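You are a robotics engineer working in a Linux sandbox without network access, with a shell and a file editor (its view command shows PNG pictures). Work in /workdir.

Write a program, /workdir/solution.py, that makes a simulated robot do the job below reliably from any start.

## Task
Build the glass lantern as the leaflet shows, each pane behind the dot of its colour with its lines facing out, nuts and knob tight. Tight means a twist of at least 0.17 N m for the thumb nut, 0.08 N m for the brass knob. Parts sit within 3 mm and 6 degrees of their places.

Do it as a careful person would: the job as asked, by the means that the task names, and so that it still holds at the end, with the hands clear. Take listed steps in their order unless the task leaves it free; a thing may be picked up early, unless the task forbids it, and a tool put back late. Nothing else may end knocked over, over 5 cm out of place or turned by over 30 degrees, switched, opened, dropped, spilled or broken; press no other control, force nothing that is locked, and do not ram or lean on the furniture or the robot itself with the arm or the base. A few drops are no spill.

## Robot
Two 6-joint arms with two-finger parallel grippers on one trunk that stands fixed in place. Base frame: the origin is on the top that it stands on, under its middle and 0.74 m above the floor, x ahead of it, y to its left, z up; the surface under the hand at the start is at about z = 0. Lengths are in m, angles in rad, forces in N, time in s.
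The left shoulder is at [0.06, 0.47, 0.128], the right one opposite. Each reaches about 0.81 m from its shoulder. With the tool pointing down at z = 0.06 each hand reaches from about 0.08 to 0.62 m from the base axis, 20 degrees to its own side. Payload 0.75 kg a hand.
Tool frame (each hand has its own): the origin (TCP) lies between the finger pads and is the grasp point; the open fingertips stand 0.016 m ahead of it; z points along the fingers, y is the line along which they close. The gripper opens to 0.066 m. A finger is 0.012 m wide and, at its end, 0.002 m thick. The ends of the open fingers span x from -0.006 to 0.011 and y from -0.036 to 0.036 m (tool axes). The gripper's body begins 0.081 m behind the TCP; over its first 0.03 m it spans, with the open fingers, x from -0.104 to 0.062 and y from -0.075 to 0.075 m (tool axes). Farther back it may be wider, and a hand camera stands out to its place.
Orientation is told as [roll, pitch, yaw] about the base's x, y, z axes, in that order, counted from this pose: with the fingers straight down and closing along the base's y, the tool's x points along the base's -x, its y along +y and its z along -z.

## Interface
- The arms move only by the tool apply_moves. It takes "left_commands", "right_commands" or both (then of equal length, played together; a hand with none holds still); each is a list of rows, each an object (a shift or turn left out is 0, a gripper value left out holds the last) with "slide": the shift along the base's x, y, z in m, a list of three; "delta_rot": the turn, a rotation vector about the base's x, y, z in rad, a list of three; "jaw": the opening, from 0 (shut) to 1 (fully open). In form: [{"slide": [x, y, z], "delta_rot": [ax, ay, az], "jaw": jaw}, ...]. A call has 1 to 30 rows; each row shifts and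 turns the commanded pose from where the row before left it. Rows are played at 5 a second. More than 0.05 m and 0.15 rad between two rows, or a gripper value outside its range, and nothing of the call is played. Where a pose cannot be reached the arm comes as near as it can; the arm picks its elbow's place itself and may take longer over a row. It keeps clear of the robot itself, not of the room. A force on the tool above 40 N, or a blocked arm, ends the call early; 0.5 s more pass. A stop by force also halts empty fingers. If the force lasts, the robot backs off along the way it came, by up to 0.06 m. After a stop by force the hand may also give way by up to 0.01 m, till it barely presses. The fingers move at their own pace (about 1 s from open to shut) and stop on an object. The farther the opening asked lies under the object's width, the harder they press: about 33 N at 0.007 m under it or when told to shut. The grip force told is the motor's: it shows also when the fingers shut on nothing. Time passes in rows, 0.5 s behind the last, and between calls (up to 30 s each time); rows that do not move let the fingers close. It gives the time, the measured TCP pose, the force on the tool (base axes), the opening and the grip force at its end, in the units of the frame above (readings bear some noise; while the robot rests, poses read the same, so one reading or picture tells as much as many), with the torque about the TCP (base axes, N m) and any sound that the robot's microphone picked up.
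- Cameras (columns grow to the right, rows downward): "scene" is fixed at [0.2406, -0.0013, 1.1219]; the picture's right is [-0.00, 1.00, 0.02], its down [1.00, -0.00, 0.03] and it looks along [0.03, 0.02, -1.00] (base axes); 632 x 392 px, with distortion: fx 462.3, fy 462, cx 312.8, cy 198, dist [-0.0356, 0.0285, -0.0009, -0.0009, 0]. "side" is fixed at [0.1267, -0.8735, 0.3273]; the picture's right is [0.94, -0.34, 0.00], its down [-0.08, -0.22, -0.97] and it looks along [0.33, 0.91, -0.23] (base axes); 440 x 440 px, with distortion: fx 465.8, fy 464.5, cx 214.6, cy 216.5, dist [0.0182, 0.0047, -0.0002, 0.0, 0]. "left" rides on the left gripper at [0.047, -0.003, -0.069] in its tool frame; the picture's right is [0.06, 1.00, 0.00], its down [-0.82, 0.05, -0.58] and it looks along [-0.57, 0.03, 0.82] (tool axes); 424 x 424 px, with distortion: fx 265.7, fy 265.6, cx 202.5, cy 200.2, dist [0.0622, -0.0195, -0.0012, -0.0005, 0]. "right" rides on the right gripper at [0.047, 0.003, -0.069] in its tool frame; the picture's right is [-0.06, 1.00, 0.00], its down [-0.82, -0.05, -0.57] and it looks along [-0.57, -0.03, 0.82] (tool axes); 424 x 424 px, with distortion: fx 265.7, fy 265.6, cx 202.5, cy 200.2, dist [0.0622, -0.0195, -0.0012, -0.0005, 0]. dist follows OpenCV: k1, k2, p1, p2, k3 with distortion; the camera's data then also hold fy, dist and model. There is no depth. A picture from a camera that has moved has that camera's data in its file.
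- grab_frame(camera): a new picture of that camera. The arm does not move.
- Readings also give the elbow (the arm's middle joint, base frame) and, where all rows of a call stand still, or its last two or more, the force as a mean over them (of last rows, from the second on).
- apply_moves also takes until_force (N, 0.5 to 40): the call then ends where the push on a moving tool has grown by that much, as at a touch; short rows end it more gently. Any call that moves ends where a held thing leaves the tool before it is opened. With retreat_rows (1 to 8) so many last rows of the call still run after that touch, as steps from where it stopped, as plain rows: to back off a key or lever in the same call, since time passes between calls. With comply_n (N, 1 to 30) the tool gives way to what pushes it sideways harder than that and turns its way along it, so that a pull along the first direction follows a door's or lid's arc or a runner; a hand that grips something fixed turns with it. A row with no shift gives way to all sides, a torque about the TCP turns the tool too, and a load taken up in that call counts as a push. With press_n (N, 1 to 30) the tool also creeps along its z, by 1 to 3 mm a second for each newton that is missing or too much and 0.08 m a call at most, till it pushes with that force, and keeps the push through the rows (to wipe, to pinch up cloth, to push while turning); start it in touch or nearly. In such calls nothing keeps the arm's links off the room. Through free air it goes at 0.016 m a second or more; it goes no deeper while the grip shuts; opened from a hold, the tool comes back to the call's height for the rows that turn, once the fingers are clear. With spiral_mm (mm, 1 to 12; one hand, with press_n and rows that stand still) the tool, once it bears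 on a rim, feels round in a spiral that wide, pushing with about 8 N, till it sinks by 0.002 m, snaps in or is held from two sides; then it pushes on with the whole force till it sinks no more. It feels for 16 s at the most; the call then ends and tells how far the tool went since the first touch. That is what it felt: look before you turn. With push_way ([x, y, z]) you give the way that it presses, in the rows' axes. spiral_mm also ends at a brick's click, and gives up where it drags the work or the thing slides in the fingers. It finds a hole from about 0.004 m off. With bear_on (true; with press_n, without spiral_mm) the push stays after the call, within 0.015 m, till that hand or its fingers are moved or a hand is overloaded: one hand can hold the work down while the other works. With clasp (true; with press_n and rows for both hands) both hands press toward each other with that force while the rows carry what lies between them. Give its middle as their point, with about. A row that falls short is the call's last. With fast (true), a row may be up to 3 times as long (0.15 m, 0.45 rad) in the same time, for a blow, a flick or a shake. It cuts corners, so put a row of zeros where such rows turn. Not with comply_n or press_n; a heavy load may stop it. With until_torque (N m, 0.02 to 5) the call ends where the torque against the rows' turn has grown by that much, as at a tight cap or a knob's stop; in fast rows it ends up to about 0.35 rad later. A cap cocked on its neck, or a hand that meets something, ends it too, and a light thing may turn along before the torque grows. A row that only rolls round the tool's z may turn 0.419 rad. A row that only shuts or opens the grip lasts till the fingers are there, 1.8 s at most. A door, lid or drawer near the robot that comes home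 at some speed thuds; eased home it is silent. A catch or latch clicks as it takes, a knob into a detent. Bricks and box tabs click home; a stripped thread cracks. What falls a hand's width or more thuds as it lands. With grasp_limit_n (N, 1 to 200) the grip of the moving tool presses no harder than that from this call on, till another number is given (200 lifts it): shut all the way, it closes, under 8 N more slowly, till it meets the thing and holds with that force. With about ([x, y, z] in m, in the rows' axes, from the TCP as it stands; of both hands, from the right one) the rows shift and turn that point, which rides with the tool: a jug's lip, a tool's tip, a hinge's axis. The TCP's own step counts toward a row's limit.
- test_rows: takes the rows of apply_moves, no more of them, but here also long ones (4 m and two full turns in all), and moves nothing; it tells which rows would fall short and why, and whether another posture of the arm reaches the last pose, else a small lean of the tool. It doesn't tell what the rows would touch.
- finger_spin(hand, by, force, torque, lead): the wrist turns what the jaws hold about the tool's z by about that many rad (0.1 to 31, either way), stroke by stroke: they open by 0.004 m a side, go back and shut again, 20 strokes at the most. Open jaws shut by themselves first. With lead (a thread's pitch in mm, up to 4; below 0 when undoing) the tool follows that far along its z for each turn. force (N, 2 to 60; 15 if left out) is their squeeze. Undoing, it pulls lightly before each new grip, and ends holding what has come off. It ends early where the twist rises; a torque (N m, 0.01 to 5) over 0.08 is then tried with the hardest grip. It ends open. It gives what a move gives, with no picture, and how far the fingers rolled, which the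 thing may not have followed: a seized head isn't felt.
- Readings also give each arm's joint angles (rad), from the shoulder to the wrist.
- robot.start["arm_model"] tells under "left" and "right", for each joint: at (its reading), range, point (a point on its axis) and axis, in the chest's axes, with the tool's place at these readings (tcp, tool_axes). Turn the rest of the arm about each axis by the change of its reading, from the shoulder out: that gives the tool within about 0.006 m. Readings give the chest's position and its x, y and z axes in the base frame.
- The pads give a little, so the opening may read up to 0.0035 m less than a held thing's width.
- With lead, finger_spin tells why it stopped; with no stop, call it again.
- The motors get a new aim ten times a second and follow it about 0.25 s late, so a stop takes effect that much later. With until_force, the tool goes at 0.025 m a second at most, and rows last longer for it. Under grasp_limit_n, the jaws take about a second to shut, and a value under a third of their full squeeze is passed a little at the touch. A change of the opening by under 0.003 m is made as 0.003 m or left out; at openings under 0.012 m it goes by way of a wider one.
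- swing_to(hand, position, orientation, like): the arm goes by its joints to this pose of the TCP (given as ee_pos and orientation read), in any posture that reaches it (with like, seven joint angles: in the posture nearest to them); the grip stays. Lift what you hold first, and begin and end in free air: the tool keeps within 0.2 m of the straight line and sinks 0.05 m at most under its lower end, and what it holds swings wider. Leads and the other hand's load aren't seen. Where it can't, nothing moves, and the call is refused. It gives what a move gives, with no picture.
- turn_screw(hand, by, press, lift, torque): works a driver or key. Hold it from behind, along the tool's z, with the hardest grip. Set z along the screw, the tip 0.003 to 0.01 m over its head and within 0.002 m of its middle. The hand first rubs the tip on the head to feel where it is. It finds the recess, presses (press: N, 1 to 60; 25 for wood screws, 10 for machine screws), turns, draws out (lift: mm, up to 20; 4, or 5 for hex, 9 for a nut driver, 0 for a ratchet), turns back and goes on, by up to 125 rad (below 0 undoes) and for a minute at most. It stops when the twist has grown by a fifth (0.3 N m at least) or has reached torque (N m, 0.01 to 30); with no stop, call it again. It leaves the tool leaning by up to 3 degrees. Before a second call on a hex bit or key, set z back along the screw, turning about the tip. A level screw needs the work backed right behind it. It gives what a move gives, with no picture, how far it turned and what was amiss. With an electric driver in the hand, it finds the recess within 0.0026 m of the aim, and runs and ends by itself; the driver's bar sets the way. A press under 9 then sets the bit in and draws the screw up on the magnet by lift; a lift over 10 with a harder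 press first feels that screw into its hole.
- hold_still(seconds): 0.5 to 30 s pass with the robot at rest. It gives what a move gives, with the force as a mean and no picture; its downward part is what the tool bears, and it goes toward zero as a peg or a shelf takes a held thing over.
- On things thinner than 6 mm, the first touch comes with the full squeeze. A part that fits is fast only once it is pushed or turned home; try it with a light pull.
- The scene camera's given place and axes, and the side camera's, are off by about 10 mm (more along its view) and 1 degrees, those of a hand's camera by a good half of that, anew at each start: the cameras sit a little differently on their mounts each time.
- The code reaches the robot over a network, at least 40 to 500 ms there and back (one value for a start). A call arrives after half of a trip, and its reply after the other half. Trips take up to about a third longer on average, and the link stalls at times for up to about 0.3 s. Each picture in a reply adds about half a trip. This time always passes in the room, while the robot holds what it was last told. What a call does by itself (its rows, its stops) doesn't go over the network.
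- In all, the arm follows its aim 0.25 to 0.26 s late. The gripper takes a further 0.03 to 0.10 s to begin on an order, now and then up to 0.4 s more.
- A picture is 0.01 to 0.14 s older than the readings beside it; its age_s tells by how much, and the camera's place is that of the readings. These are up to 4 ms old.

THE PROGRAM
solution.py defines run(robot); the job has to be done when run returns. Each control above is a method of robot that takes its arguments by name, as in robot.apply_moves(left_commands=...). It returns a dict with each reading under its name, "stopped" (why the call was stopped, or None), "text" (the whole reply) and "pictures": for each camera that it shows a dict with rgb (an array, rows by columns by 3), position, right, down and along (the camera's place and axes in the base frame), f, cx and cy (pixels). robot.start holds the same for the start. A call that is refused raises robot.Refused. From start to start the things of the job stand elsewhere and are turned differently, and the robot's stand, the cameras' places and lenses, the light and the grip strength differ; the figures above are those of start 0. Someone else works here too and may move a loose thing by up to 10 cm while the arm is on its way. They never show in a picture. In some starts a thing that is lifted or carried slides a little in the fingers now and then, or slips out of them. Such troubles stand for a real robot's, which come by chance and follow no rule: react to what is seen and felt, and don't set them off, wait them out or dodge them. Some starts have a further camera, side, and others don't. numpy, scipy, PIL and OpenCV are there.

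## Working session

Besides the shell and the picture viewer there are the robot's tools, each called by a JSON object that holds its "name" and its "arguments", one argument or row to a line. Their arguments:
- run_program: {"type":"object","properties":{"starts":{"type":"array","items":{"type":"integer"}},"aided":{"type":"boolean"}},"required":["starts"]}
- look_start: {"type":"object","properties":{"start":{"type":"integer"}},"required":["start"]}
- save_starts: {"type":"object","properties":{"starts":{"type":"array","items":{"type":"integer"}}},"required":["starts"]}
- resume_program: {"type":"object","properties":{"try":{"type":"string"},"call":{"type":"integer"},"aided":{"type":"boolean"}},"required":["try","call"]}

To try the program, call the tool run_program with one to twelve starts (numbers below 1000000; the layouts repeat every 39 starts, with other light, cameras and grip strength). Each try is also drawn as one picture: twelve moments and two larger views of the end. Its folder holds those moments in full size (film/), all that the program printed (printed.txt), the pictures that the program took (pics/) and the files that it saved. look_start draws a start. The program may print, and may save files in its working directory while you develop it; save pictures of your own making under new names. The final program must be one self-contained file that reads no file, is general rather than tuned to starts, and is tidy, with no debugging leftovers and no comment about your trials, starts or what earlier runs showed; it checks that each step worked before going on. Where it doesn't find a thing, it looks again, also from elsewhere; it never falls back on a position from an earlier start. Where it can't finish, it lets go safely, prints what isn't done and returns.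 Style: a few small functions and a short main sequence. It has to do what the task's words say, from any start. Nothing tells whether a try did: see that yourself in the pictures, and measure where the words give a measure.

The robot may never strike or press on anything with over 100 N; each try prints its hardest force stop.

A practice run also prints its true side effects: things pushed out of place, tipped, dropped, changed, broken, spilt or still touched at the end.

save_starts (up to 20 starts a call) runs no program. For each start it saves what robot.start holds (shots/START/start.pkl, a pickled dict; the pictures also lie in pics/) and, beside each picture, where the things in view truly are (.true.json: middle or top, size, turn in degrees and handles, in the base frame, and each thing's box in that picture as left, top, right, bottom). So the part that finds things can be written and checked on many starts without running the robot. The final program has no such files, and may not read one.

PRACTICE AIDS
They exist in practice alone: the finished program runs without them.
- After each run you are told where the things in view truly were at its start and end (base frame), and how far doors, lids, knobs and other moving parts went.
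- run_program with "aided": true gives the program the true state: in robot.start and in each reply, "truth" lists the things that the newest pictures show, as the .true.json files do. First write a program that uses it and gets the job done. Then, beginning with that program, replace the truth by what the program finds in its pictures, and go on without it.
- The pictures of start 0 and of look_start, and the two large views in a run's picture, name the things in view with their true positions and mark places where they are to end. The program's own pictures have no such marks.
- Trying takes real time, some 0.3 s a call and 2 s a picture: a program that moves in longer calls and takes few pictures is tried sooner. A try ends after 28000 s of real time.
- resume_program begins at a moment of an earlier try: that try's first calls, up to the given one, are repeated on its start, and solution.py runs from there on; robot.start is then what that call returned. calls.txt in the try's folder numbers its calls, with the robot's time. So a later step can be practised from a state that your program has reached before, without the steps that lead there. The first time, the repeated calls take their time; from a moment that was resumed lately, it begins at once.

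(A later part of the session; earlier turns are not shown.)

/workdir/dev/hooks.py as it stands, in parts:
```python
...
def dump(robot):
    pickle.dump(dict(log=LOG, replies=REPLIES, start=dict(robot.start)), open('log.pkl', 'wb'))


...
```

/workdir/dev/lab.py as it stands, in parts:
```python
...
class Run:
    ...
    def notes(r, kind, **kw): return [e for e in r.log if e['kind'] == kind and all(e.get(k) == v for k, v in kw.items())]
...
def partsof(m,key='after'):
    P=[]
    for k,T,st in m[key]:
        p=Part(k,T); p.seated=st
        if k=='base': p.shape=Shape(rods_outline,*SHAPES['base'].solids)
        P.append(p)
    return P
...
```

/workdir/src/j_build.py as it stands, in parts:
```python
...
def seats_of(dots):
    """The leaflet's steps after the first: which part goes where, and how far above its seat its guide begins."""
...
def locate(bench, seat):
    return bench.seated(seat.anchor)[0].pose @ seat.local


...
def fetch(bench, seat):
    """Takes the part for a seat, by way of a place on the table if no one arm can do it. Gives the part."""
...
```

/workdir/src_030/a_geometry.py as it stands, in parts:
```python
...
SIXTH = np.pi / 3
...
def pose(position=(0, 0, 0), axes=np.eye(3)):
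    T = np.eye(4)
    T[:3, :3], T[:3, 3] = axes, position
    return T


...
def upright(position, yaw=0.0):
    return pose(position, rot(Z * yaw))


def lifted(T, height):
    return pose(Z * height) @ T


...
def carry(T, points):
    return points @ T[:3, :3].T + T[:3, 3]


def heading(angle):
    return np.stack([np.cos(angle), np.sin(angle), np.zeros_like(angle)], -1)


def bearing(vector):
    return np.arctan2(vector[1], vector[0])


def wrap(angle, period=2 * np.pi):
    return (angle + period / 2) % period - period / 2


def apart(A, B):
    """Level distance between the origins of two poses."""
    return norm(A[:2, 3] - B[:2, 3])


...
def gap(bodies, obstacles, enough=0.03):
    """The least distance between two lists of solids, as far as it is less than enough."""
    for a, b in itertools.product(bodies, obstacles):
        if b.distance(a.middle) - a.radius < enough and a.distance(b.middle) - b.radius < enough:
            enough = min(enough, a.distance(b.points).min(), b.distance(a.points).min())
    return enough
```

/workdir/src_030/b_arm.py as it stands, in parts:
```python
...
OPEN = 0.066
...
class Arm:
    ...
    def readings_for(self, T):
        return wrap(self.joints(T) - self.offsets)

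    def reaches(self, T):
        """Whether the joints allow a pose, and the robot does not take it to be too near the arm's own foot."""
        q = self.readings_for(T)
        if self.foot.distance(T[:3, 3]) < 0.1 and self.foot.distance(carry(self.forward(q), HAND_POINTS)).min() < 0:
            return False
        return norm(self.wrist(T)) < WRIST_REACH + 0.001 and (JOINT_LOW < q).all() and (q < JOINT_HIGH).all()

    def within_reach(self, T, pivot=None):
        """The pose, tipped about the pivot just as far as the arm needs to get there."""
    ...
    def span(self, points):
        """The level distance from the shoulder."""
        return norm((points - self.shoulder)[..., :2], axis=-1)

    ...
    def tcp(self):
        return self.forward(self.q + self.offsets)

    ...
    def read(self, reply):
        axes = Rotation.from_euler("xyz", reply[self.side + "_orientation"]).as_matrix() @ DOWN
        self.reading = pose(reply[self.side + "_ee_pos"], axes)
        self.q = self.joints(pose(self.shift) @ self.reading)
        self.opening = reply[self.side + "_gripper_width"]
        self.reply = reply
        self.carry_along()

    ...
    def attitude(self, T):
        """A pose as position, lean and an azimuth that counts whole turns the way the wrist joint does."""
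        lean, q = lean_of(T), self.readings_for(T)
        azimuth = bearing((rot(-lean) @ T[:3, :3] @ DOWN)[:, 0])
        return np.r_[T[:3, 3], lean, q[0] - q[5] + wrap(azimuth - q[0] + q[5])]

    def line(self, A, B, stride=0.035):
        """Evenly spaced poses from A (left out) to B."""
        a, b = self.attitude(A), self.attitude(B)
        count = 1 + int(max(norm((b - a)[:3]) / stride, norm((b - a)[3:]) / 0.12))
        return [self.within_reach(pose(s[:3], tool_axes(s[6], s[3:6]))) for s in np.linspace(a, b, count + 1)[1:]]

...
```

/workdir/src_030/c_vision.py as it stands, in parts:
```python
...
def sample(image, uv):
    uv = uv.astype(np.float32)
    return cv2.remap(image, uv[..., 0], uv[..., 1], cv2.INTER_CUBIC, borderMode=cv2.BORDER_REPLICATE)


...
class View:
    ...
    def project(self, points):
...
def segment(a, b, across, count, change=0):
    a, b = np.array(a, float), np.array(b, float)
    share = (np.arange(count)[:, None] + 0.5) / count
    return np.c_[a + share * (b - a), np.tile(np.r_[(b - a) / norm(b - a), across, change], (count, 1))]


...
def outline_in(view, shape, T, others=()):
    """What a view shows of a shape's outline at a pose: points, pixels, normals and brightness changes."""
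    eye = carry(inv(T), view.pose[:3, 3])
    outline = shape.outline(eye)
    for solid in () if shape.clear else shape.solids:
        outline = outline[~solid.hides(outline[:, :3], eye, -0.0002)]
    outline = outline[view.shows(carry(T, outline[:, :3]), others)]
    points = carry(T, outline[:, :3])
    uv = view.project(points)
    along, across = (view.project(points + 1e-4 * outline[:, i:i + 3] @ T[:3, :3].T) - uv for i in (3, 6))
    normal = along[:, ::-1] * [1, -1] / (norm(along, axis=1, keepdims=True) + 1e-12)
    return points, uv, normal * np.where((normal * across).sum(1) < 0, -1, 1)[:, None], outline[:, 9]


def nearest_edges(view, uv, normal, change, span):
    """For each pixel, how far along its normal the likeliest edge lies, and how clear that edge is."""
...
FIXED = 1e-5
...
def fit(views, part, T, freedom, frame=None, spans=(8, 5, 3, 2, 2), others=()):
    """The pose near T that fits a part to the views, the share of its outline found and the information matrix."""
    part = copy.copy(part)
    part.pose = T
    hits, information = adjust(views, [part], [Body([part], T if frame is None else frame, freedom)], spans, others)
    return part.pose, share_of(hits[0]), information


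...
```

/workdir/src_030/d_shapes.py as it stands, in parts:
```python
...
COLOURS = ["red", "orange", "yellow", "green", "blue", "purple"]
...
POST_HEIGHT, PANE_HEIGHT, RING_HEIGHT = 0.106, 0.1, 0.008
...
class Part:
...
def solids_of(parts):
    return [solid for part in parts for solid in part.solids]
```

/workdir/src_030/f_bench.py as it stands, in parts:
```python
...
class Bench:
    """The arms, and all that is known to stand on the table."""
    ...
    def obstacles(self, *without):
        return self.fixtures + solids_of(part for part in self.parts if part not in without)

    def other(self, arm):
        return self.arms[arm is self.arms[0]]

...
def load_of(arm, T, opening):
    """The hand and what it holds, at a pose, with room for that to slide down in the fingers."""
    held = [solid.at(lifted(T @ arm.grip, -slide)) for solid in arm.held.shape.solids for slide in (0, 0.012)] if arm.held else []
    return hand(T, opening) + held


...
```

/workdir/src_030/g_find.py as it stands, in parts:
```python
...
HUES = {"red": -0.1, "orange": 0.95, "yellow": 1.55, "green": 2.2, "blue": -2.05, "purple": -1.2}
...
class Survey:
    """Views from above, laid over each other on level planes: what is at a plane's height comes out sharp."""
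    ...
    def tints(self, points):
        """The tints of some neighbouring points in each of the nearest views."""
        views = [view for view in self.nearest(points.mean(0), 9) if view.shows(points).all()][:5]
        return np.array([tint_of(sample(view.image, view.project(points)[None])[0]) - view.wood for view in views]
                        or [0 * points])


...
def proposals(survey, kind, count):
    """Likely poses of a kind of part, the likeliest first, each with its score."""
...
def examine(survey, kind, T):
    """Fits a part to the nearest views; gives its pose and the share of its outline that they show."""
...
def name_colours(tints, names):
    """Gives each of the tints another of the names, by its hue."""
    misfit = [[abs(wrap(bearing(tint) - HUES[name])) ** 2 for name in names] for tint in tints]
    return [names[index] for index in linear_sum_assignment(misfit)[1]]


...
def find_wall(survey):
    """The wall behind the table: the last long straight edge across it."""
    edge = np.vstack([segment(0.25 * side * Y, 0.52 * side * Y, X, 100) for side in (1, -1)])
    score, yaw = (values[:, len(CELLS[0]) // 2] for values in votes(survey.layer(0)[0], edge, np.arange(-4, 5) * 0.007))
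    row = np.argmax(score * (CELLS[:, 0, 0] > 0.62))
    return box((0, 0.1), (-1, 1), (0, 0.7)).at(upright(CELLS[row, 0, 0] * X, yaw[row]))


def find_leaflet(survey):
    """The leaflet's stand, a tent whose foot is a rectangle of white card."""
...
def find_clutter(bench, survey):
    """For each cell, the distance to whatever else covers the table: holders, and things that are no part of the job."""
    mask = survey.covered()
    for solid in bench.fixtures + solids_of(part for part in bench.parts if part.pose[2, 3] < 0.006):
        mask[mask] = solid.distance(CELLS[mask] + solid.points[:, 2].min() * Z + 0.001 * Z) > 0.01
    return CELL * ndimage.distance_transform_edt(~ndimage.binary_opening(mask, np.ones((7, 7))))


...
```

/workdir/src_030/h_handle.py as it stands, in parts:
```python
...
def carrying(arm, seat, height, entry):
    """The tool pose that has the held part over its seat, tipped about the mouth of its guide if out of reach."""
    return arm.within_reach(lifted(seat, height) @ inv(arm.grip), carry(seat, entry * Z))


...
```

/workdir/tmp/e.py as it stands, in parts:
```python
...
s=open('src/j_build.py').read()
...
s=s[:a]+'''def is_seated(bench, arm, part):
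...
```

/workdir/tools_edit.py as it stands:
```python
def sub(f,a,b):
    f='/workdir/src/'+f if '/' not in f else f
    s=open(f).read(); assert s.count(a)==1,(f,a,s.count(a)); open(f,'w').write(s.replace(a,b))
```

```bash
cd /workdir && cat > tmp/a.py <<'E'
from dev.lab import *
for d,name in (('030_start108','post 6'),('030_start111','post 5'),('029_start93','post 5'),('029_start91','post 4'),('029_start97','post 6'),('030_start104','post 6'),('030_start99','post 5'),('030_start111','post 6'),('030_start111','post 4')):
    r=Run(d); A=[m for m in r.notes('match') if m['name']==name and m['tag']!='leave']
    print(d,name)
    for m in A[-4:]:
        T=m['after'][m['index']][1]; S=m['seat']; tcp=m['views'][0]['tcp']
        ty=tcp[:3,1]*[1,1,0]; ty/=norm(ty); tx=np.cross(ty,Z)*-1
        B=np.array([tx,ty]); rod=S[:3,3]; h=(T-S)[2,3]
        tip=carry(T,(m['entry']-h)*Z) if h<m['entry'] else T[:3,3]
        w=m['poses'][1][:3,3]-rod; w[2]=0; w/=norm(w)
        G=inv(tcp)@T
        print('   %s h %.0f  at rod tip (tool x,y)'%(m['tag'],h*1e3),(B@(tip-rod)*1e3).round(1),'top',(B@(carry(T,.106*Z)-rod)*1e3).round(1),'watcher dir',(B@w).round(2),'swing %.1f side %.1f'%(np.degrees(np.arcsin(G[0,2])),np.degrees(G[1,2])),'top in tool',(carry(G,.106*Z)*1e3).round(1), 'base',(m['after'][0][1][:3,3]*1e3).round(1))
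E
./py tmp/a.py
```

```text
030_start108 post 6
   line_up h 127  at rod tip (tool x,y) [-0.9 -1.9] top [-1.1 -2.2] watcher dir [0.54 0.84] swing 38.2 side 1.4 top in tool [ 11.3  -0.  -11.7] base [221.5 -35.6  -1.1]
   lower h 109  at rod tip (tool x,y) [-2.5 -2.6] top [-2.4 -2.5] watcher dir [0.54 0.84] swing 38.1 side 1.6 top in tool [ 11.1  -0.1 -12.2] base [221.3 -36.1   0. ]
   lower h 88  at rod tip (tool x,y) [ 0.1 -2.1] top [ 0.3 -1.4] watcher dir [0.54 0.84] swing 38.0 side 2.0 top in tool [ 11.1  -0.  -11.9] base [221.3 -35.8   0.2]
   lower h -0  at rod tip (tool x,y) [ 0.7 -0.9] top [ 0.6 -0.8] watcher dir [0.54 0.84] swing 38.6 side 1.4 top in tool [ 11.4   0.2 -11.8] base [221.9 -36.1  -0.1]
030_start111 post 5
   line_up h 118  at rod tip (tool x,y) [-0.5 -1.7] top [-0.7 -1.4] watcher dir [-0.03  1.  ] swing 32.7 side 0.9 top in tool [  7.7  -1.2 -13.9] base [228.7 -36.9   0.2]
   lower h 106  at rod tip (tool x,y) [ 0.2 -3.4] top [-0.1 -2.6] watcher dir [-0.03  1.  ] swing 32.9 side 1.0 top in tool [  7.6  -1.2 -13.7] base [228.8 -36.7   0.4]
   lower h 90  at rod tip (tool x,y) [ 0.3 -2. ] top [-0.3 -1.9] watcher dir [-0.03  1.  ] swing 32.6 side 1.0 top in tool [  8.   -1.  -14.6] base [228.7 -36.8   0.9]
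   lower h -0  at rod tip (tool x,y) [ 1.2 -0.7] top [ 1.2 -0.6] watcher dir [-0.03  1.  ] swing 33.2 side 0.5 top in tool [  8.3  -0.9 -14.8] base [227.8 -37.3   1.1]
029_start93 post 5
   line_up h 114  at rod tip (tool x,y) [-1.2 -0.4] top [-0.9 -0.5] watcher dir [0.71 0.7 ] swing 37.3 side 0.3 top in tool [ 10.3   0.3 -13.1] base [228.6 -42.1  -0.1]
   lower h 99  at rod tip (tool x,y) [-1.3 -0.5] top [-0.5 -0.4] watcher dir [0.71 0.7 ] swing 37.5 side 0.4 top in tool [ 10.5   0.5 -12.9] base [228.9 -42.2  -0.5]
   lower h 77  at rod tip (tool x,y) [-0.8 -0.6] top [ 0.6 -1.3] watcher dir [0.71 0.7 ] swing 38.8 side -0.1 top in tool [ 11.1   0.4 -12.7] base [228.4 -42.1  -0.2]
   lower h -0  at rod tip (tool x,y) [-0.2 -0.5] top [-0.2 -0.5] watcher dir [0.71 0.7 ] swing 39.0 side 0.0 top in tool [ 11.5   0.5 -12.9] base [228.3 -42.5   0.1]
029_start91 post 4
   line_up h 125  at rod tip (tool x,y) [-0.7  0.7] top [-1.2  0.4] watcher dir [ 0.69 -0.72] swing 28.3 side 0.1 top in tool [-1.8  0.3 -3.3] base [215.6 -32.8  -0.5]
   lower h 113  at rod tip (tool x,y) [ 0.6 -0.2] top [-1.4 -0.2] watcher dir [ 0.69 -0.72] swing 27.3 side 0.2 top in tool [-2.1  0.3 -3.3] base [215.4 -32.5  -0.6]
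   lower h 93  at rod tip (tool x,y) [0.4 0.4] top [-0.6  1.4] watcher dir [ 0.68 -0.73] swing 26.6 side 0.7 top in tool [-2.8  0.4 -4. ] base [215.9 -32.6  -0.6]
   lower h -0  at rod tip (tool x,y) [ 1.1 -0. ] top [ 1.  -0.1] watcher dir [ 0.69 -0.72] swing 27.5 side 0.7 top in tool [-2.7  0.5 -5.3] base [216.2 -33.1   1. ]
029_start97 post 6
   line_up h 126  at rod tip (tool x,y) [-0.9 -1.3] top [-1.  -1.1] watcher dir [ 0.7  -0.71] swing 30.9 side 1.1 top in tool [-2.5  0.4  4.4] base [175.7 -21.1  -1.3]
   lower h 116  at rod tip (tool x,y) [ 1.4 -0.6] top [-0.9 -1.2] watcher dir [ 0.7  -0.71] swing 29.8 side 0.6 top in tool [-2.5  0.4  4.4] base [175.9 -21.3  -1.4]
   lower h 96  at rod tip (tool x,y) [1. 1.] top [0.4 1.1] watcher dir [ 0.69 -0.72] swing 29.4 side 0.5 top in tool [-2.5  0.4  4.4] base [175.7 -21.4  -1.2]
   lower h 1  at rod tip (tool x,y) [1.6 0.7] top [1.4 0.6] watcher dir [ 0.69 -0.72] swing 30.5 side 1.1 top in tool [-2.4  0.4  4.3] base [175.1 -21.9  -0.8]
030_start104 post 6
   line_up h 127  at rod tip (tool x,y) [ 0.2 -0.7] top [-0.6 -1. ] watcher dir [0.22 0.98] swing 28.3 side -1.2 top in tool [  6.5  -0.7 -14. ] base [197.1 -24.8  -0.7]
   lower h 118  at rod tip (tool x,y) [-0.2 -0.9] top [ 0.5 -1. ] watcher dir [0.22 0.97] swing 29.3 side -1.2 top in tool [  6.8  -0.7 -13.7] base [197.1 -24.5  -0.9]
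   lower h 99  at rod tip (tool x,y) [-0.7 -0.8] top [ 0.6 -1.1] watcher dir [0.22 0.98] swing 30.4 side -1.3 top in tool [  7.2  -0.7 -13.7] base [197.2 -24.4  -0.5]
   lower h 0  at rod tip (tool x,y) [ 0.7 -0.7] top [ 0.6 -0.6] watcher dir [0.23 0.97] swing 31.0 side -1.8 top in tool [  6.9  -1.3 -15.3] base [197.8 -24.1  -0.1]
030_start99 post 5
   line_up h 115  at rod tip (tool x,y) [-0.6  0.7] top [-1.3  0.5] watcher dir [0.19 0.98] swing 28.3 side 0.1 top in tool [  6.6  -0.9 -12.1] base [227.9 -43.   -1. ]
   lower h 106  at rod tip (tool x,y) [ 0.8 -0.1] top [-0.7 -0.4] watcher dir [0.19 0.98] swing 28.2 side -0.1 top in tool [  6.8  -0.8 -12.2] base [228.1 -42.9  -1. ]
   lower h 88  at rod tip (tool x,y) [ 1.  -0.5] top [ 1.8 -0.7] watcher dir [0.19 0.98] swing 29.0 side -0.2 top in tool [  7.   -0.8 -12.1] base [228.3 -42.8  -1.2]
   lower h 0  at rod tip (tool x,y) [0.6 0.5] top [0.6 0.5] watcher dir [0.18 0.98] swing 29.6 side -0.2 top in tool [  7.   -0.7 -12.8] base [228.5 -42.6  -0.9]
030_start111 post 6
   line_up h 125  at rod tip (tool x,y) [-0.2 -0.7] top [0.1 0.7] watcher dir [0.5  0.87] swing 27.8 side 0.6 top in tool [  6.9  -0.4 -13.8] base [228.  -36.3  -0.4]
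   lower h 113  at rod tip (tool x,y) [-0.9 -1.5] top [-0.   0.4] watcher dir [0.5  0.87] swing 28.1 side 0.9 top in tool [  6.6  -0.4 -13.5] base [227.5 -36.6  -0.3]
   lower h 93  at rod tip (tool x,y) [-1.  -1.1] top [-0.4 -1.1] watcher dir [0.49 0.87] swing 28.3 side 0.7 top in tool [  6.8  -0.4 -13.8] base [227.7 -36.7   0.1]
   lower h -0  at rod tip (tool x,y) [0.6 0.2] top [0.7 0.2] watcher dir [0.5  0.86] swing 28.3 side 0.4 top in tool [  7.5  -0.4 -14.1] base [227.8 -37.    0.8]
030_start111 post 4
   line_up h 126  at rod tip (tool x,y) [-1.   0.5] top [-0.9  1. ] watcher dir [0.66 0.75] swing 27.8 side -0.0 top in tool [  7.   -0.7 -14.2] base [229.  -36.7   0.1]
   lower h 116  at rod tip (tool x,y) [-0.6  0.7] top [-1.1  0.7] watcher dir [0.66 0.75] swing 27.7 side -0.3 top in tool [  6.9  -0.7 -14.2] base [228.7 -36.8   0.2]
   lower h 97  at rod tip (tool x,y) [-0.3  0.3] top [ 0.1 -0.2] watcher dir [0.65 0.76] swing 28.0 side -0.5 top in tool [  7.   -0.7 -14.1] base [228.7 -36.6   0. ]
   lower h 0  at rod tip (tool x,y) [ 0.6 -0.3] top [ 0.4 -0.2] watcher dir [0.66 0.76] swing 29.2 side -0.6 top in tool [  7.9  -0.6 -14.4] base [228.3 -37.2   1. ]
```

```bash
cd /workdir && python3 - <<'E'
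from tools_edit import sub
sub('src/c_vision.py','''    normal = along[:, ::-1] * [1, -1] / (norm(along, axis=1, keepdims=True) + 1e-12)
    return points, uv, normal * np.where((normal * across).sum(1) < 0, -1, 1)[:, None], outline[:, 9]
''','''    normal = along[:, ::-1] * [1, -1] / (norm(along, axis=1, keepdims=True) + 1e-12)
    normal *= np.where((normal * across).sum(1) < 0, -1, 1)[:, None]
    spread = norm(along, axis=1) * norm(points - view.pose[:3, 3], axis=1) > 0.12e-4 * view.focal[0]
    return points[spread], uv[spread], normal[spread], outline[spread, 9]
''')
E
./build.sh dev/hooks.py dev/dev.py; cat > tmp/a.py <<'E'
from dev.lab import *
import glob,os,collections
res=collections.defaultdict(list)
for d in sorted(glob.glob('runs/0[23][089]_start*')):
    if not os.path.exists(d+'/log.pkl'): continue
    r=Run(d[5:]); prev=None
    for f in r.notes('fit'):
        if f['what']!='post' or not f['tag'].startswith('standing'): continue
        tag=f['tag'][9:]
        if tag=='close_in' and prev!='take': continue
        prev=tag
        v=Vw(r,f['view']); o=solids_of([Part(*x) for x in f['parts']]); p=Part('post',f['T'])
        sh=[fit([v],p,f['T']@upright(0*Z,k*SIXTH),[.003]*3+[FIXED,FIXED,.1],None,(5,3,2,2),o)[1] for k in range(6)]
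        res[tag].append((sh[0]-max(sh[1:]),sh[0],f['share'],d[5:],f['call'],np.argmax(sh[1:])+1))
for t,v in res.items():
    v.sort(); print(t,len(v),'margin pct',np.percentile([x[0] for x in v],[5,25,50,90]).round(2),'share pct',np.percentile([x[1] for x in v],[2,5,25,50]).round(2))
    for x in v[:9]: print('   %.2f share %.2f (old %.2f) %s %d k%d'%x)
E
./py tmp/a.py
```

```text
2104 solution.py
take 140 margin pct [0.04 0.12 0.15 0.21] share pct [0.56 0.71 0.82 0.92]
   -0.09 share 0.80 (old 0.70) 030_start107 367 k2
   -0.02 share 0.24 (old 0.14) 030_start111 330 k2
   0.00 share 0.79 (old 0.80) 029_start86 354 k2
   0.01 share 0.53 (old 0.59) 030_start109 1017 k2
   0.02 share 0.55 (old 0.56) 030_start109 867 k2
   0.02 share 0.75 (old 0.75) 028_start75 520 k4
   0.03 share 0.74 (old 0.75) 030_start111 466 k4
   0.04 share 0.84 (old 0.84) 029_start96 682 k4
   0.05 share 0.81 (old 0.83) 029_start86 289 k2
close_in 130 margin pct [0.05 0.11 0.15 0.21] share pct [0.69 0.73 0.84 0.91]
   -0.14 share 0.80 (old 0.80) 030_start107 370 k2
   -0.00 share 0.78 (old 0.77) 029_start86 356 k2
   -0.00 share 0.69 (old 0.70) 030_start104 464 k4
   0.02 share 0.76 (old 0.76) 029_start86 325 k4
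   0.04 share 0.85 (old 0.84) 030_start107 339 k4
   0.05 share 0.79 (old 0.80) 029_start96 647 k2
   0.05 share 0.81 (old 0.81) 029_start90 305 k4
   0.05 share 0.83 (old 0.83) 028_start75 481 k4
   0.06 share 0.78 (old 0.77) 030_start109 355 k2
```

```bash
cd /workdir && cat > tmp/a.py <<'E'
from dev.lab import *
import glob,os,collections,pickle
def groove_marks(views,T):
    marks=np.zeros(6)
    for view,k in itertools.product(views,range(6)):
        out,along=heading(k*SIXTH),heading(k*SIXTH+np.pi/2)
        pts=np.array([[r*out+s*along+POST_HEIGHT*Z for s in (-.0048,-.0022,.0022,.0048)] for r in (.0072,.0082,.0092,.010)])
        pts2=np.array([[r*out+s*along+POST_HEIGHT*Z for r in (.0047,.0073)] for s in (-.002,0,.002)])
        c=np.log(sample(view.image,view.project(carry(T,pts))).clip(0)+12).mean(0)
        c2=np.log(sample(view.image,view.project(carry(T,pts2))).clip(0)+12).mean(0)
        marks[k]+=np.sqrt([norm(c[0]-c[1]),norm(c[3]-c[2]),norm(c2[0]-c2[1])]).mean()**2
    return marks
res=collections.defaultdict(list)
for d in sorted(glob.glob('runs/0[23][089]_start*')):
    if not os.path.exists(d+'/log.pkl'): continue
    r=Run(d[5:]); prev=None
    for f in r.notes('fit'):
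        if f['what']!='post' or not f['tag'].startswith('standing'): continue
        tag=f['tag'][9:]
        if tag=='close_in' and prev!='take': continue
        prev=tag
        m=groove_marks([Vw(r,f['view'])],f['T'])
        res[tag].append((min(m[1],m[5])/m[3],m[1],m[5],m[3],d[5:],f['call']))
for t,v in res.items():
    v.sort(); print(t,len(v),'ratio pct',np.percentile([x[0] for x in v],[5,25,50,90]).round(2),'plain pct',np.percentile([x[3] for x in v],[50,90,98]).round(2))
    for x in v[:9]: print('   %.2f  %.2f %.2f plain %.2f %s %d'%x)
E
./py tmp/a.py
```

```text
take 140 ratio pct [ 4.4   6.93 11.18 24.63] plain pct [0.07 0.11 0.16]
   0.13  0.94 0.15 plain 1.22 030_start107 367
   1.98  0.14 0.32 plain 0.07 030_start111 330
   3.13  0.30 1.43 plain 0.09 030_start107 408
   3.94  1.24 0.69 plain 0.18 029_start97 307
   4.23  1.76 0.23 plain 0.05 030_start109 716
   4.35  1.75 0.23 plain 0.05 030_start109 792
   4.38  1.50 0.45 plain 0.10 029_start90 429
   4.40  1.80 0.21 plain 0.05 030_start109 1017
   4.45  0.40 1.82 plain 0.09 028_start80 436
close_in 130 ratio pct [ 2.64  5.74  9.53 24.39] plain pct [0.08 0.16 0.23]
   0.08  1.12 0.08 plain 1.05 030_start107 370
   1.24  0.33 1.87 plain 0.27 030_start107 411
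   1.78  0.34 1.39 plain 0.19 029_start92 449
   2.05  0.36 1.00 plain 0.18 029_start93 367
   2.16  0.34 1.46 plain 0.16 030_start99 434
   2.36  0.42 0.81 plain 0.18 029_start89 405
   2.52  0.38 0.99 plain 0.15 028_start67 654
   2.78  0.93 0.29 plain 0.10 029_start96 647
   2.96  0.58 2.07 plain 0.20 029_start96 606
```

```bash
cd /workdir && grep -h STOCK runs/029*/printed.txt runs/030*/printed.txt | grep -v complete | cut -c1-100; cat > dev/surv.py <<'E'
from dev.lab import *
def rebuild(r,e):
    """bench and survey for a logged survey note"""
    cal=[c for c in r.notes('cal') if c['call']<=e['call']][-1]
    class R: start=r.start
    b=Bench(R)
    for a,(o,m,br) in zip(b.arms,cal['cal']): a.offsets,a.mount,a.bracket=o,m,br
    for k,T,c in e['seated']:
        p=b.base if k=='base' else Part(k,T,c)
        p.pose=T; p.seated=True; b.parts.append(p)
    S=Survey([Vw(r,v) for v in e['views']])
    return b,S
def taken(r,kind):
    F=[f for f in r.notes('fit') if f['what']==kind and f['tag'].startswith('standing/close_in')]
    out=[]
    for f in F[::-1]:
        if all(apart(f['T'],T)>.01 for _,T in out): out.append((f['call'],f['T']))
    return out
E
cat > tmp/a.py <<'E'
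from dev.surv import *
for d in ('030_start104','030_start111','030_start109'):
    r=Run(d); tk=taken(r,'post')
    for e in r.notes('survey')[:2]:
        b,S=rebuild(r,e); print(d,e['call'],'found',sum(k=='post' for k,_,_ in e['found']))
        for score,T in proposals(S,'post',12):
            T2,sh=examine(S,'post',T)
            near=min([(apart(T2,G),np.degrees(wrap(bearing(T2[:3,0])-bearing(G[:3,0])))) for _,G in tk])
            print('   score %.2f share %.2f at %s  miss %.1f mm %.0f deg'%(score,sh,T2[:3,3].round(3),near[0]*1e3,near[1]))
E
./py tmp/a.py
```

```text
248 STOCK {'post': -1} 41s ring(521,408,17) cap(419,-142,0) candle(400,-329,0) cup(328,-124,0) nut(1
281 STOCK {'post': -1} 23s ring(535,271,13) cap(401,-384,0) candle(113,-296,0) cup(181,-66,0) nut(20
100 STOCK {'post': -2, 'pane': -1} 67s ring(509,359,11) cap(379,-150,-1) candle(153,-111,0) cup(458,
230 STOCK {'post': -2, 'pane': -1} 29s ring(509,360,11) cap(379,-151,-2) candle(111,-186,0) cup(459,
103 STOCK {'post': -1} 63s ring(527,377,12) cap(381,-374,1) candle(467,-404,2) cup(101,31,0) nut(232
100 STOCK {'post': -1} 69s ring(580,358,16) cap(521,-338,0) candle(389,-188,0) cup(469,-139,0) nut(3
213 STOCK {'post': -1} 26s ring(579,359,17) cap(521,-338,0) candle(389,-188,-1) cup(469,-139,0) nut(
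103 STOCK {'post': -2} 42s ring(540,301,14) cap(500,-514,0) candle(443,-290,0) cup(133,-33,0) nut(21
270 STOCK {'post': -4} 32s ring(539,300,12) cap(500,-514,0) candle(443,-290,0) cup(125,-188,0) nut(1
401 STOCK {'post': -2} 18s ring(540,301,12) cap(500,-514,0) nut(125,100,0) nut(196,179,13) nut(204,2
030_start104 100 found 4
   score 0.39 share 0.61 at [0.277 0.293 0.013]  miss 2.2 mm 6 deg
   score 0.38 share 0.68 at [0.205 0.341 0.013]  miss 2.9 mm 2 deg
   score 0.37 share 0.61 at [0.236 0.215 0.011]  miss 1.6 mm 3 deg
   score 0.33 share 0.65 at [0.294 0.23  0.012]  miss 0.6 mm 3 deg
   score 0.33 share 0.68 at [0.22  0.278 0.013]  miss 0.9 mm -2 deg
   score 0.28 share 0.22 at [0.464 0.069 0.014]  miss 233.4 mm -103 deg
   score 0.26 share 0.71 at [0.262 0.355 0.013]  miss 2.5 mm -5 deg
   score 0.24 share 0.26 at [ 0.547 -0.157  0.012]  miss 462.4 mm 167 deg
   score 0.21 share 0.22 at [ 0.542 -0.186  0.011]  miss 484.3 mm -48 deg
   score 0.20 share 0.35 at [0.593 0.045 0.014]  miss 351.8 mm 110 deg
   score 0.19 share 0.28 at [ 0.467 -0.042  0.013]  miss 322.2 mm 97 deg
   score 0.18 share 0.21 at [0.613 0.201 0.014]  miss 321.3 mm 144 deg
030_start104 230 found 4
   score 0.48 share 0.71 at [0.279 0.292 0.012]  miss 2.1 mm -2 deg
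   score 0.43 share 0.81 at [0.205 0.341 0.012]  miss 2.8 mm 1 deg
   score 0.42 share 0.53 at [0.293 0.231 0.014]  miss 1.4 mm -118 deg
   score 0.41 share 0.75 at [0.263 0.356 0.012]  miss 2.4 mm -1 deg
   score 0.35 share 0.61 at [0.235 0.215 0.014]  miss 1.9 mm 4 deg
   score 0.31 share 0.71 at [0.22  0.279 0.013]  miss 2.0 mm -1 deg
   score 0.28 share 0.35 at [0.593 0.042 0.012]  miss 353.0 mm -55 deg
   score 0.28 share 0.32 at [ 0.27  -0.305  0.014]  miss 519.3 mm -48 deg
   score 0.25 share 0.23 at [ 0.658 -0.2    0.014]  miss 563.1 mm 105 deg
   score 0.24 share 0.31 at [ 0.515 -0.149  0.014]  miss 438.4 mm 101 deg
   score 0.23 share 0.30 at [ 0.619 -0.156  0.014]  miss 504.2 mm -131 deg
   score 0.23 share 0.24 at [ 0.484 -0.162  0.01 ]  miss 435.0 mm -160 deg
030_start111 103 found 4
   score 0.60 share 0.61 at [0.333 0.278 0.012]  miss 73.1 mm -14 deg
   score 0.56 share 0.67 at [0.299 0.223 0.013]  miss 23.9 mm -10 deg
   score 0.53 share 0.71 at [0.249 0.254 0.012]  miss 25.2 mm -11 deg
   score 0.41 share 0.69 at [0.266 0.167 0.012]  miss 30.8 mm -4 deg
   score 0.37 share 0.65 at [0.215 0.198 0.013]  miss 32.8 mm -2 deg
   score 0.31 share 0.20 at [ 0.635 -0.236  0.013]  miss 491.6 mm 105 deg
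   score 0.26 share 0.21 at [0.462 0.036 0.016]  miss 204.6 mm -75 deg
   score 0.25 share 0.29 at [ 0.537 -0.194  0.013]  miss 392.2 mm 164 deg
   score 0.25 share 0.35 at [ 0.588 -0.003  0.015]  miss 334.3 mm -117 deg
   score 0.23 share 0.60 at [0.281 0.309 0.014]  miss 81.0 mm -14 deg
   score 0.21 share 0.19 at [0.538 0.336 0.015]  miss 256.0 mm -10 deg
   score 0.19 share 0.25 at [ 0.534 -0.218  0.017]  miss 407.8 mm -165 deg
030_start111 270 found 2
   score 0.49 share 0.66 at [0.299 0.223 0.012]  miss 24.2 mm -8 deg
   score 0.47 share 0.57 at [0.281 0.31  0.013]  miss 81.6 mm -12 deg
   score 0.45 share 0.62 at [0.332 0.278 0.012]  miss 72.9 mm -16 deg
   score 0.45 share 0.59 at [0.215 0.198 0.012]  miss 33.3 mm 4 deg
   score 0.33 share 0.72 at [0.266 0.166 0.012]  miss 30.2 mm -4 deg
   score 0.26 share 0.37 at [ 0.59  -0.003  0.012]  miss 336.3 mm -172 deg
   score 0.23 share 0.25 at [ 0.504 -0.183  0.014]  miss 361.5 mm -69 deg
   score 0.19 share 0.59 at [0.248 0.253 0.013]  miss 25.7 mm -11 deg
   score 0.19 share 0.30 at [ 0.266 -0.347  0.015]  miss 434.4 mm -74 deg
   score 0.18 share 0.26 at [0.349 0.26  0.011]  miss 61.9 mm 151 deg
   score 0.17 share 0.15 at [0.331 0.334 0.015]  miss 125.1 mm 11 deg
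   score 0.17 share 0.30 at [ 0.508 -0.066  0.012]  miss 288.3 mm -45 deg
030_start109 100 found 5
   score 0.59 share 0.69 at [0.356 0.328 0.014]  miss 64.7 mm 4 deg
   score 0.51 share 0.57 at [0.326 0.27  0.014]  miss 1.1 mm -7 deg
   score 0.50 share 0.74 at [0.296 0.211 0.014]  miss 2.1 mm -3 deg
   score 0.47 share 0.63 at [0.303 0.355 0.014]  miss 64.1 mm -3 deg
   score 0.41 share 0.63 at [0.273 0.297 0.013]  miss 0.9 mm -1 deg
   score 0.41 share 0.64 at [0.244 0.24  0.014]  miss 0.3 mm 1 deg
   score 0.23 share 0.40 at [ 0.557 -0.183  0.012]  miss 472.1 mm -155 deg
   score 0.18 share 0.29 at [ 0.484 -0.036  0.014]  miss 310.0 mm 122 deg
   score 0.18 share 0.18 at [0.546 0.299 0.013]  miss 221.9 mm -171 deg
   score 0.16 share 0.11 at [0.634 0.565 0.014]  miss 426.6 mm 49 deg
   score 0.16 share 0.28 at [ 0.671 -0.173  0.013]  miss 535.6 mm 9 deg
   score 0.15 share 0.18 at [0.528 0.399 0.016]  miss 239.7 mm 175 deg
030_start109 213 found 5
   score 0.49 share 0.68 at [0.327 0.27  0.014]  miss 1.8 mm -2 deg
   score 0.43 share 0.63 at [0.244 0.239 0.014]  miss 0.3 mm -2 deg
   score 0.40 share 0.70 at [0.273 0.297 0.015]  miss 0.6 mm -1 deg
   score 0.36 share 0.67 at [0.356 0.328 0.014]  miss 65.1 mm -1 deg
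   score 0.36 share 0.54 at [0.296 0.212 0.013]  miss 1.7 mm 0 deg
   score 0.33 share 0.63 at [0.303 0.355 0.013]  miss 64.0 mm -3 deg
   score 0.25 share 0.45 at [ 0.532 -0.141  0.011]  miss 423.7 mm -177 deg
   score 0.25 share 0.20 at [0.581 0.363 0.015]  miss 272.2 mm -148 deg
   score 0.23 share 0.32 at [ 0.492 -0.157  0.013]  miss 416.8 mm -129 deg
   score 0.23 share 0.41 at [ 0.635 -0.151  0.016]  miss 495.1 mm -50 deg
   score 0.22 share 0.27 at [ 0.27  -0.304  0.013]  miss 516.6 mm -67 deg
   score 0.22 share 0.14 at [0.553 0.405 0.016]  miss 263.7 mm 137 deg
```

```bash
cd /workdir && cat dev/dry.py; cat dryall.sh; cat tmp/dry.py | head -20
```

```text
"""Kinematic dry run with stubbed vision: checks planning and the code paths."""
from dev.lab import *
import json, io, contextlib, time
KIND={'post':('post',.053,np.pi),'pane':('pane',.05,np.pi),'cup':('cup',.016,0),'votive':('candle',.025,0),'top ring':('ring',.004,0),'nut':('nut',.006,0),'cap':('cap',.0222,0),'knob':('knob',.0147,0)}
def things(n):
    th={}
    for f in glob.glob(f'shots/{n}/pics/000_*.true.json'):
        for t in json.load(open(f))['things']: th[t['name'],tuple(t['centre'])]=t
    return list(th.values())
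class Fake:
    Refused=RuntimeError
    def __init__(m,n):
        m.start=pickle.load(open(f'shots/{n}/start.pkl','rb')); m.arms={k:Arm(m,k) for k in ('left','right')}
        m.C={k:a.forward(a.aim) for k,a in m.arms.items()}; m.open=dict(left=.066,right=.066); m.width=.02; m.strokes=0; m.torque=0; m.calls=0; m.rows=0; m.floor=None
    def reply(m,stopped=None):
        r=dict(stopped=stopped,text='')
        for k,a in m.arms.items():
            T=a.forward(a.q); r.update({k+'_ee_pos':T[:3,3],k+'_orientation':Rotation.from_matrix(T[:3,:3]@DOWN).as_euler('xyz'),k+'_gripper_width':m.open[k],k+'_wrist_torque':[0,0,m.torque],k+'_ft_force':[0,0,0],k+'_finger_force':0})
        return r
    def apply_moves(m,left_commands=None,right_commands=None,until_torque=None,grasp_limit_n=None):
        k='left' if left_commands else 'right'; a=m.arms[k]; rows=left_commands or right_commands; assert len(rows)<=30; m.calls+=1; m.rows+=len(rows)
        for row in rows:
            sl,dr=np.array(row.get('slide',[0,0,0.])),np.array(row.get('delta_rot',[0,0,0.])); assert norm(sl)<=.05 and norm(dr)<=.15
            if 'jaw' in row: assert 0<=row['jaw']<=1; m.open[k]=row['jaw']*.066 or m.width-.002; m.torque=0
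            m.C[k]=pose(m.C[k][:3,3]+sl,rot(dr)@m.C[k][:3,:3]); aim=a.joints(m.C[k])
            if norm(a.wrist(m.C[k]))>.6055 or (aim<JOINT_LOW-.1).any() or (aim>JOINT_HIGH+.1).any(): print('UNREACHABLE',k,aim.round(2),norm(a.wrist(m.C[k])))
            sag,band=friction(a.q); e=aim-sag-a.q; q=a.q+e-np.clip(e,-band,band)
            if m.floor: q[:5]=a.q[:5]
            a.q=q
        if m.floor and len(rows)<7: m.torque+=.03
        return m.reply()
def dry(n):
    R=Fake(n); th=things(n); O=s._O
    def snap(arm):
        class V: pose=arm.tcp@arm.mount; blinds=[]
        R.calls+=1; return V
    def find_base(b):
        if b.base not in b.parts:
            t=[t for t in th if 'base' in t['name']][0]; b.base.pose=upright(np.array(t['centre'])*[1,1,0],np.radians(t['yaw'])-np.pi/2); b.parts.append(b.base)
    def study_base(b):
        b.dots=COLOURS
        for arm,st in itertools.product(b.arms,STUDIES):
            T=study_pose(arm,b.base,*st)
            if arm.reaches(T) and gap(hand(T,OPEN),b.fixtures)>.015: travel(b,arm,T,opening=OPEN)
    def read_table(b,_):
        if len(b.parts)>1: return
        b.walls=[box((.69,.8),(-1,1),(0,.7))]
        for t in th:
            for w,(kind,h,y) in KIND.items():
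                if t['name'].endswith(w) or w=='votive' and w in t['name']: b.parts.append(Part(kind,upright(np.array(t['centre'][:2]+[t['foot_top_z'][0]]),np.radians(t['yaw'])+y),t['name'].split()[0] if kind=='pane' else None))
        rng=np.random.default_rng(n); P=sorted(b.loose('post'),key=lambda p:p.pose[:3,3]@b.loose('post')[0].pose[:3,0])[-3:]
        for p in P: b.parts.append(Part('nut',pose(carry(p.pose,np.array([.057,0,0])))))
        mask=np.zeros(CELLS.shape[:2],bool)
        for p in b.loose('pane'): l=carry(inv(p.pose),CELLS); mask|=(abs(l[...,0])<.044)&(abs(l[...,1])<.025)
        for p in b.loose('post'): l=carry(inv(p.pose),CELLS); mask|=(abs(l[...,0]+.02)<.06)&(abs(l[...,1])<.032)
        for p in b.loose('ring'): l=carry(inv(p.pose),CELLS); mask|=norm(l[...,:2],axis=2)<.1
        b.clutter=CELL*ndimage.distance_transform_edt(~mask)
        for kind in ('cap','knob'):
            while 1:
                p=np.array([rng.uniform(.15,.665),rng.uniform(-.47,-.05),0])
                if b.room(p[None])[0]>(.03 if p[0]>.62 else .07) and norm(p-[.06,-.47,0])<.64: b.parts.append(Part(kind,pose(p))); break
        print('missing',{k:l.count-len(b.loose(k)) for k,l in LOOKS.items() if k!='base' and l.count!=len(b.loose(k))})
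    def close_in(b,arm,part,*a): R.width=HANDLING[part.kind].width; return close0(b,arm,part,*a)
    def roll(*a,**k):
        R.floor=True; r=roll0(*a,**k); return r
    def match(b,v,body):
        p=body.things[0]
        if p.seated: p.pose=locate(b,p.seat)
        return 1.
    def let_go(arm): R.floor=False; return let0(arm)
    def install(b,seat):
        if [p for p in b.loose(seat.kind) if p.colour==seat.colour]: return inst0(b,seat)
        if seat.anchor!='cap' and seat.kind in('ring','cap'): p=Part(seat.kind,locate(b,seat)); p.seated=True; p.seat=seat; b.parts.append(p)
    s.snap,s.find_base,s.study_base,s.read_table,s.Survey,s.close_in,s.roll,s.let_go,s.install=snap,find_base,study_base,read_table,lambda v:None,close_in,roll,let_go,install
    s.refit=lambda b,v,part,*a,**k:(part.pose,1.); s.match=match; s.lines_on=lambda v,T:T[1,1]
    s.CALLS[0]=0; O['run'](R); print('calls',R.calls,'rows',R.rows)
close0,roll0,let0,inst0=s.close_in,s.roll,s.let_go,s.install
if __name__=='__main__' or True:
    for n in map(int,sys.argv[1:]):
        f=io.StringIO(); t=time.time()
        with contextlib.redirect_stdout(f):
            try: dry(n)
            except Exception: import traceback; traceback.print_exc(file=f,limit=-4)
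        open(f'tmp/dry{n}.txt','w').write(f.getvalue())
        print(n,'%.0fs'%(time.time()-t),*[l for l in f.getvalue().splitlines() if not l.startswith(('  0','0 ')) or 'SHIFT' in l],sep=' | ')
export OMP_NUM_THREADS=1 OPENBLAS_NUM_THREADS=1; (./py tmp/dry.py $(seq 0 2 38) > tmp/o1.txt 2>&1 &  ./py tmp/dry.py $(seq 1 2 38) > tmp/o2.txt 2>&1; wait); cat tmp/o1.txt tmp/o2.txt | sed 's/0 SHIFTED \([a-z]*\) \[[^]]*\] \[[^]]*\]/\1/g; s/missing {} | //; s/ | / /g; s/ rows.*//' > tmp/o3.txt;  grep -v "Tr\|UNR" tmp/o3.txt | tr '\n' ';'; echo; grep "Tr\|UNR" tmp/o3.txt | cut -c1-400 | head -8
import dev.dry
```

```bash
cd /workdir && cat > tmp/a.py <<'E'
from dev.surv import *
r=Run('030_start110'); e=r.notes('survey')[-1]; b,S=rebuild(r,e); b.walls=[find_wall(S),find_leaflet(S)]
b.parts=b.parts+[Part(k,T,c) for k,T,c in e['found']]; b.clutter=find_clutter(b,S)
m=r.notes('match')[-1]; b.parts=partsof(m); b.base=b.parts[0]
for a in b.arms: a.read(r.replies[956][2])
seat=[x for x in seats_of(COLOURS) if x.name=='thumb nut 2'][0]
print('seat',locate(b,seat)[:3,3],[a.span(locate(b,seat)[:3,3]) for a in b.arms])
pickle.dump((b.walls,b.clutter),open('tmp/w110.pkl','wb'))
def tk(bench,way):
    a=way.arm; a.read(r.replies[970][2]); a.held=way.part; a.grip=inv(way.hold); b.other(a).read(r.replies[970][2])
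    print('hold',a.attitude(way.part.pose@way.hold).round(2),'to',a.attitude(way.seat@way.hold).round(2))
def sd(bench,arm,seat):
    goal=carrying(arm,seat,.05,0); start=arm.tcp
    for h in (.15,.19,.23,.27,.31):
        c=[arm.within_reach(lifted(T,max(0,h-T[2,3]))) for T in (start,goal)]
        print(h,[(('' if arm.reaches(T) else 'X%.2f '%arm.readings_for(T)[4])+'%.0f'%(1e3*gap(load_of(arm,T,OPEN),bench.obstacles(arm.held)))) for T in arm.line(*c)])
s.take,s.set_down=tk,sd
try: s.fetch(b,seat)
except Trouble as t: print(t)
E
./py tmp/a.py 2>&1 | head -20 | cut -c1-330
```

```text
Traceback (most recent call last):
  File "/workdir/tmp/a.py", line 5, in <module>
    for a in b.arms: a.read(r.replies[956][2])
                     ~~~~~~^^^^^^^^^^^^^^^^^^^
  File "/workdir/solution.py", line 260, in read
    axes = Rotation.from_euler("xyz", reply[self.side + "_orientation"]).as_matrix() @ DOWN
                                      ~~~~~^^^^^^^^^^^^^^^^^^^^^^^^^^^^
KeyError: 'left_orientation'
```

```bash
cd /workdir && sed -i 's/r.replies\[956\]/r.replies[954]/' tmp/a.py; ./py tmp/a.py 2>&1 | head -20 | cut -c1-330
```

```text
seat [ 0.1658 -0.0823  0.1328] [np.float64(0.5623761358002564), np.float64(0.40185447511927747)]
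  0 plan none nut
  0 plan none nut
  0 plan nut  left cost 0.58 lean 0.24 q5 0.01 -> 2.22  (0.4s)
  0 plan none nut
  0 plan nut  left cost 1.51 lean 0.46 q5 0.01 -> 1.91  (0.3s)
  0 plan nut  right cost 0.57 lean 0.00 q5 -2.25 -> 0.02  (0.1s)
hold [ 0.2   0.24  0.03  0.42  0.24 -0.   -1.05] to [ 0.11 -0.15  0.02 -0.24 -0.42  0.   -3.67]
0.15 ['30', '30', '30', '30', '30', '30', '30', '20', '6', '-0', '-4', '-6', '-4', '-4', '-6', '-6', '-4', '-5', '-9', '-13', '-16', '-18', '-12', '-3']
0.19 ['30', '30', '30', '30', '30', '30', '30', '30', '26', '14', '10', '7', '7', '4', '-3', '-5', '-6', '-5', '-11', '-16', '-20', '-18', '-19', '-15']
0.23 ['30', '30', '30', '30', '30', '30', '30', '30', '30', '30', '27', '18', '9', '-1', '-9', '-12', '-12', '-12', '-14', '-19', '-20', '-23', '-19', '-19']
0.27 ['30', '30', '30', '30', '30', '30', '30', '30', '30', '30', '26', '14', '7', '-5', '-15', '-18', '-17', '-18', '-16', '-21', '-26', '-29', '-26', '-24']
0.31 ['X2.25 30', 'X2.21 30', 'X2.17 30', 'X2.13 30', '30', '30', '30', '30', '30', '30', '24', '15', '4', '-8', '-18', '-17', '-16', '-18', '-18', '-25', '-33', '-36', '-37', '-35']
0 SHIFTED nut [0.194 0.248] [0.194 0.248]
  0 plan none nut
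no arm can bring the nut to its place
```

```bash
cd /workdir
cat > tmp/a.py <<'E'
from dev.surv import *
import glob,os,collections
tops = segment([-0.02, 0, PANE_HEIGHT], [0.02, 0, PANE_HEIGHT], Y, 9)[:, :3]
H=collections.defaultdict(list)
for d in sorted(glob.glob('runs/0[23][09]_start*')):
    if not os.path.exists(d+'/log.pkl'): continue
    r=Run(d[5:]); M=r.notes('match')
    for f in r.notes('fit'):
        if f['what']!='pane' or not f['tag'].startswith('standing/take'): continue
        name=[m for m in M if m['call']>f['call']][0]['name'].split()[0]
        v=Vw(r,f['view']); S=Survey([v])
        t=np.median(S.tints(carry(f['T'],tops)),axis=(0,1))
        H[name].append((wrap(bearing(t)-HUES[name]),norm(t[:2]),name_colours([t],COLOURS)[0]==name))
for k,v in H.items():
    v=np.array(v); print(k,HUES[k],len(v),'hue err',np.percentile(v[:,0],[0,10,50,90,100]).round(2),'sat',v[:,1].min().round(2),'right',v[:,2].mean())
E
./py tmp/a.py
```

```text
red -0.1 15 hue err [-0.02 -0.02  0.    0.03  0.03] sat 1.36 right 1.0
orange 0.95 16 hue err [-0.04 -0.01 -0.    0.05  0.12] sat 1.24 right 1.0
yellow 1.55 14 hue err [-0.05 -0.05 -0.04 -0.03 -0.02] sat 1.5 right 1.0
green 2.2 14 hue err [-0.08 -0.07 -0.06 -0.04 -0.03] sat 1.28 right 1.0
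blue -2.05 15 hue err [-0.12 -0.12 -0.1  -0.07 -0.06] sat 1.23 right 1.0
purple -1.2 15 hue err [-0.    0.    0.02  0.04  0.06] sat 1.26 right 1.0
```

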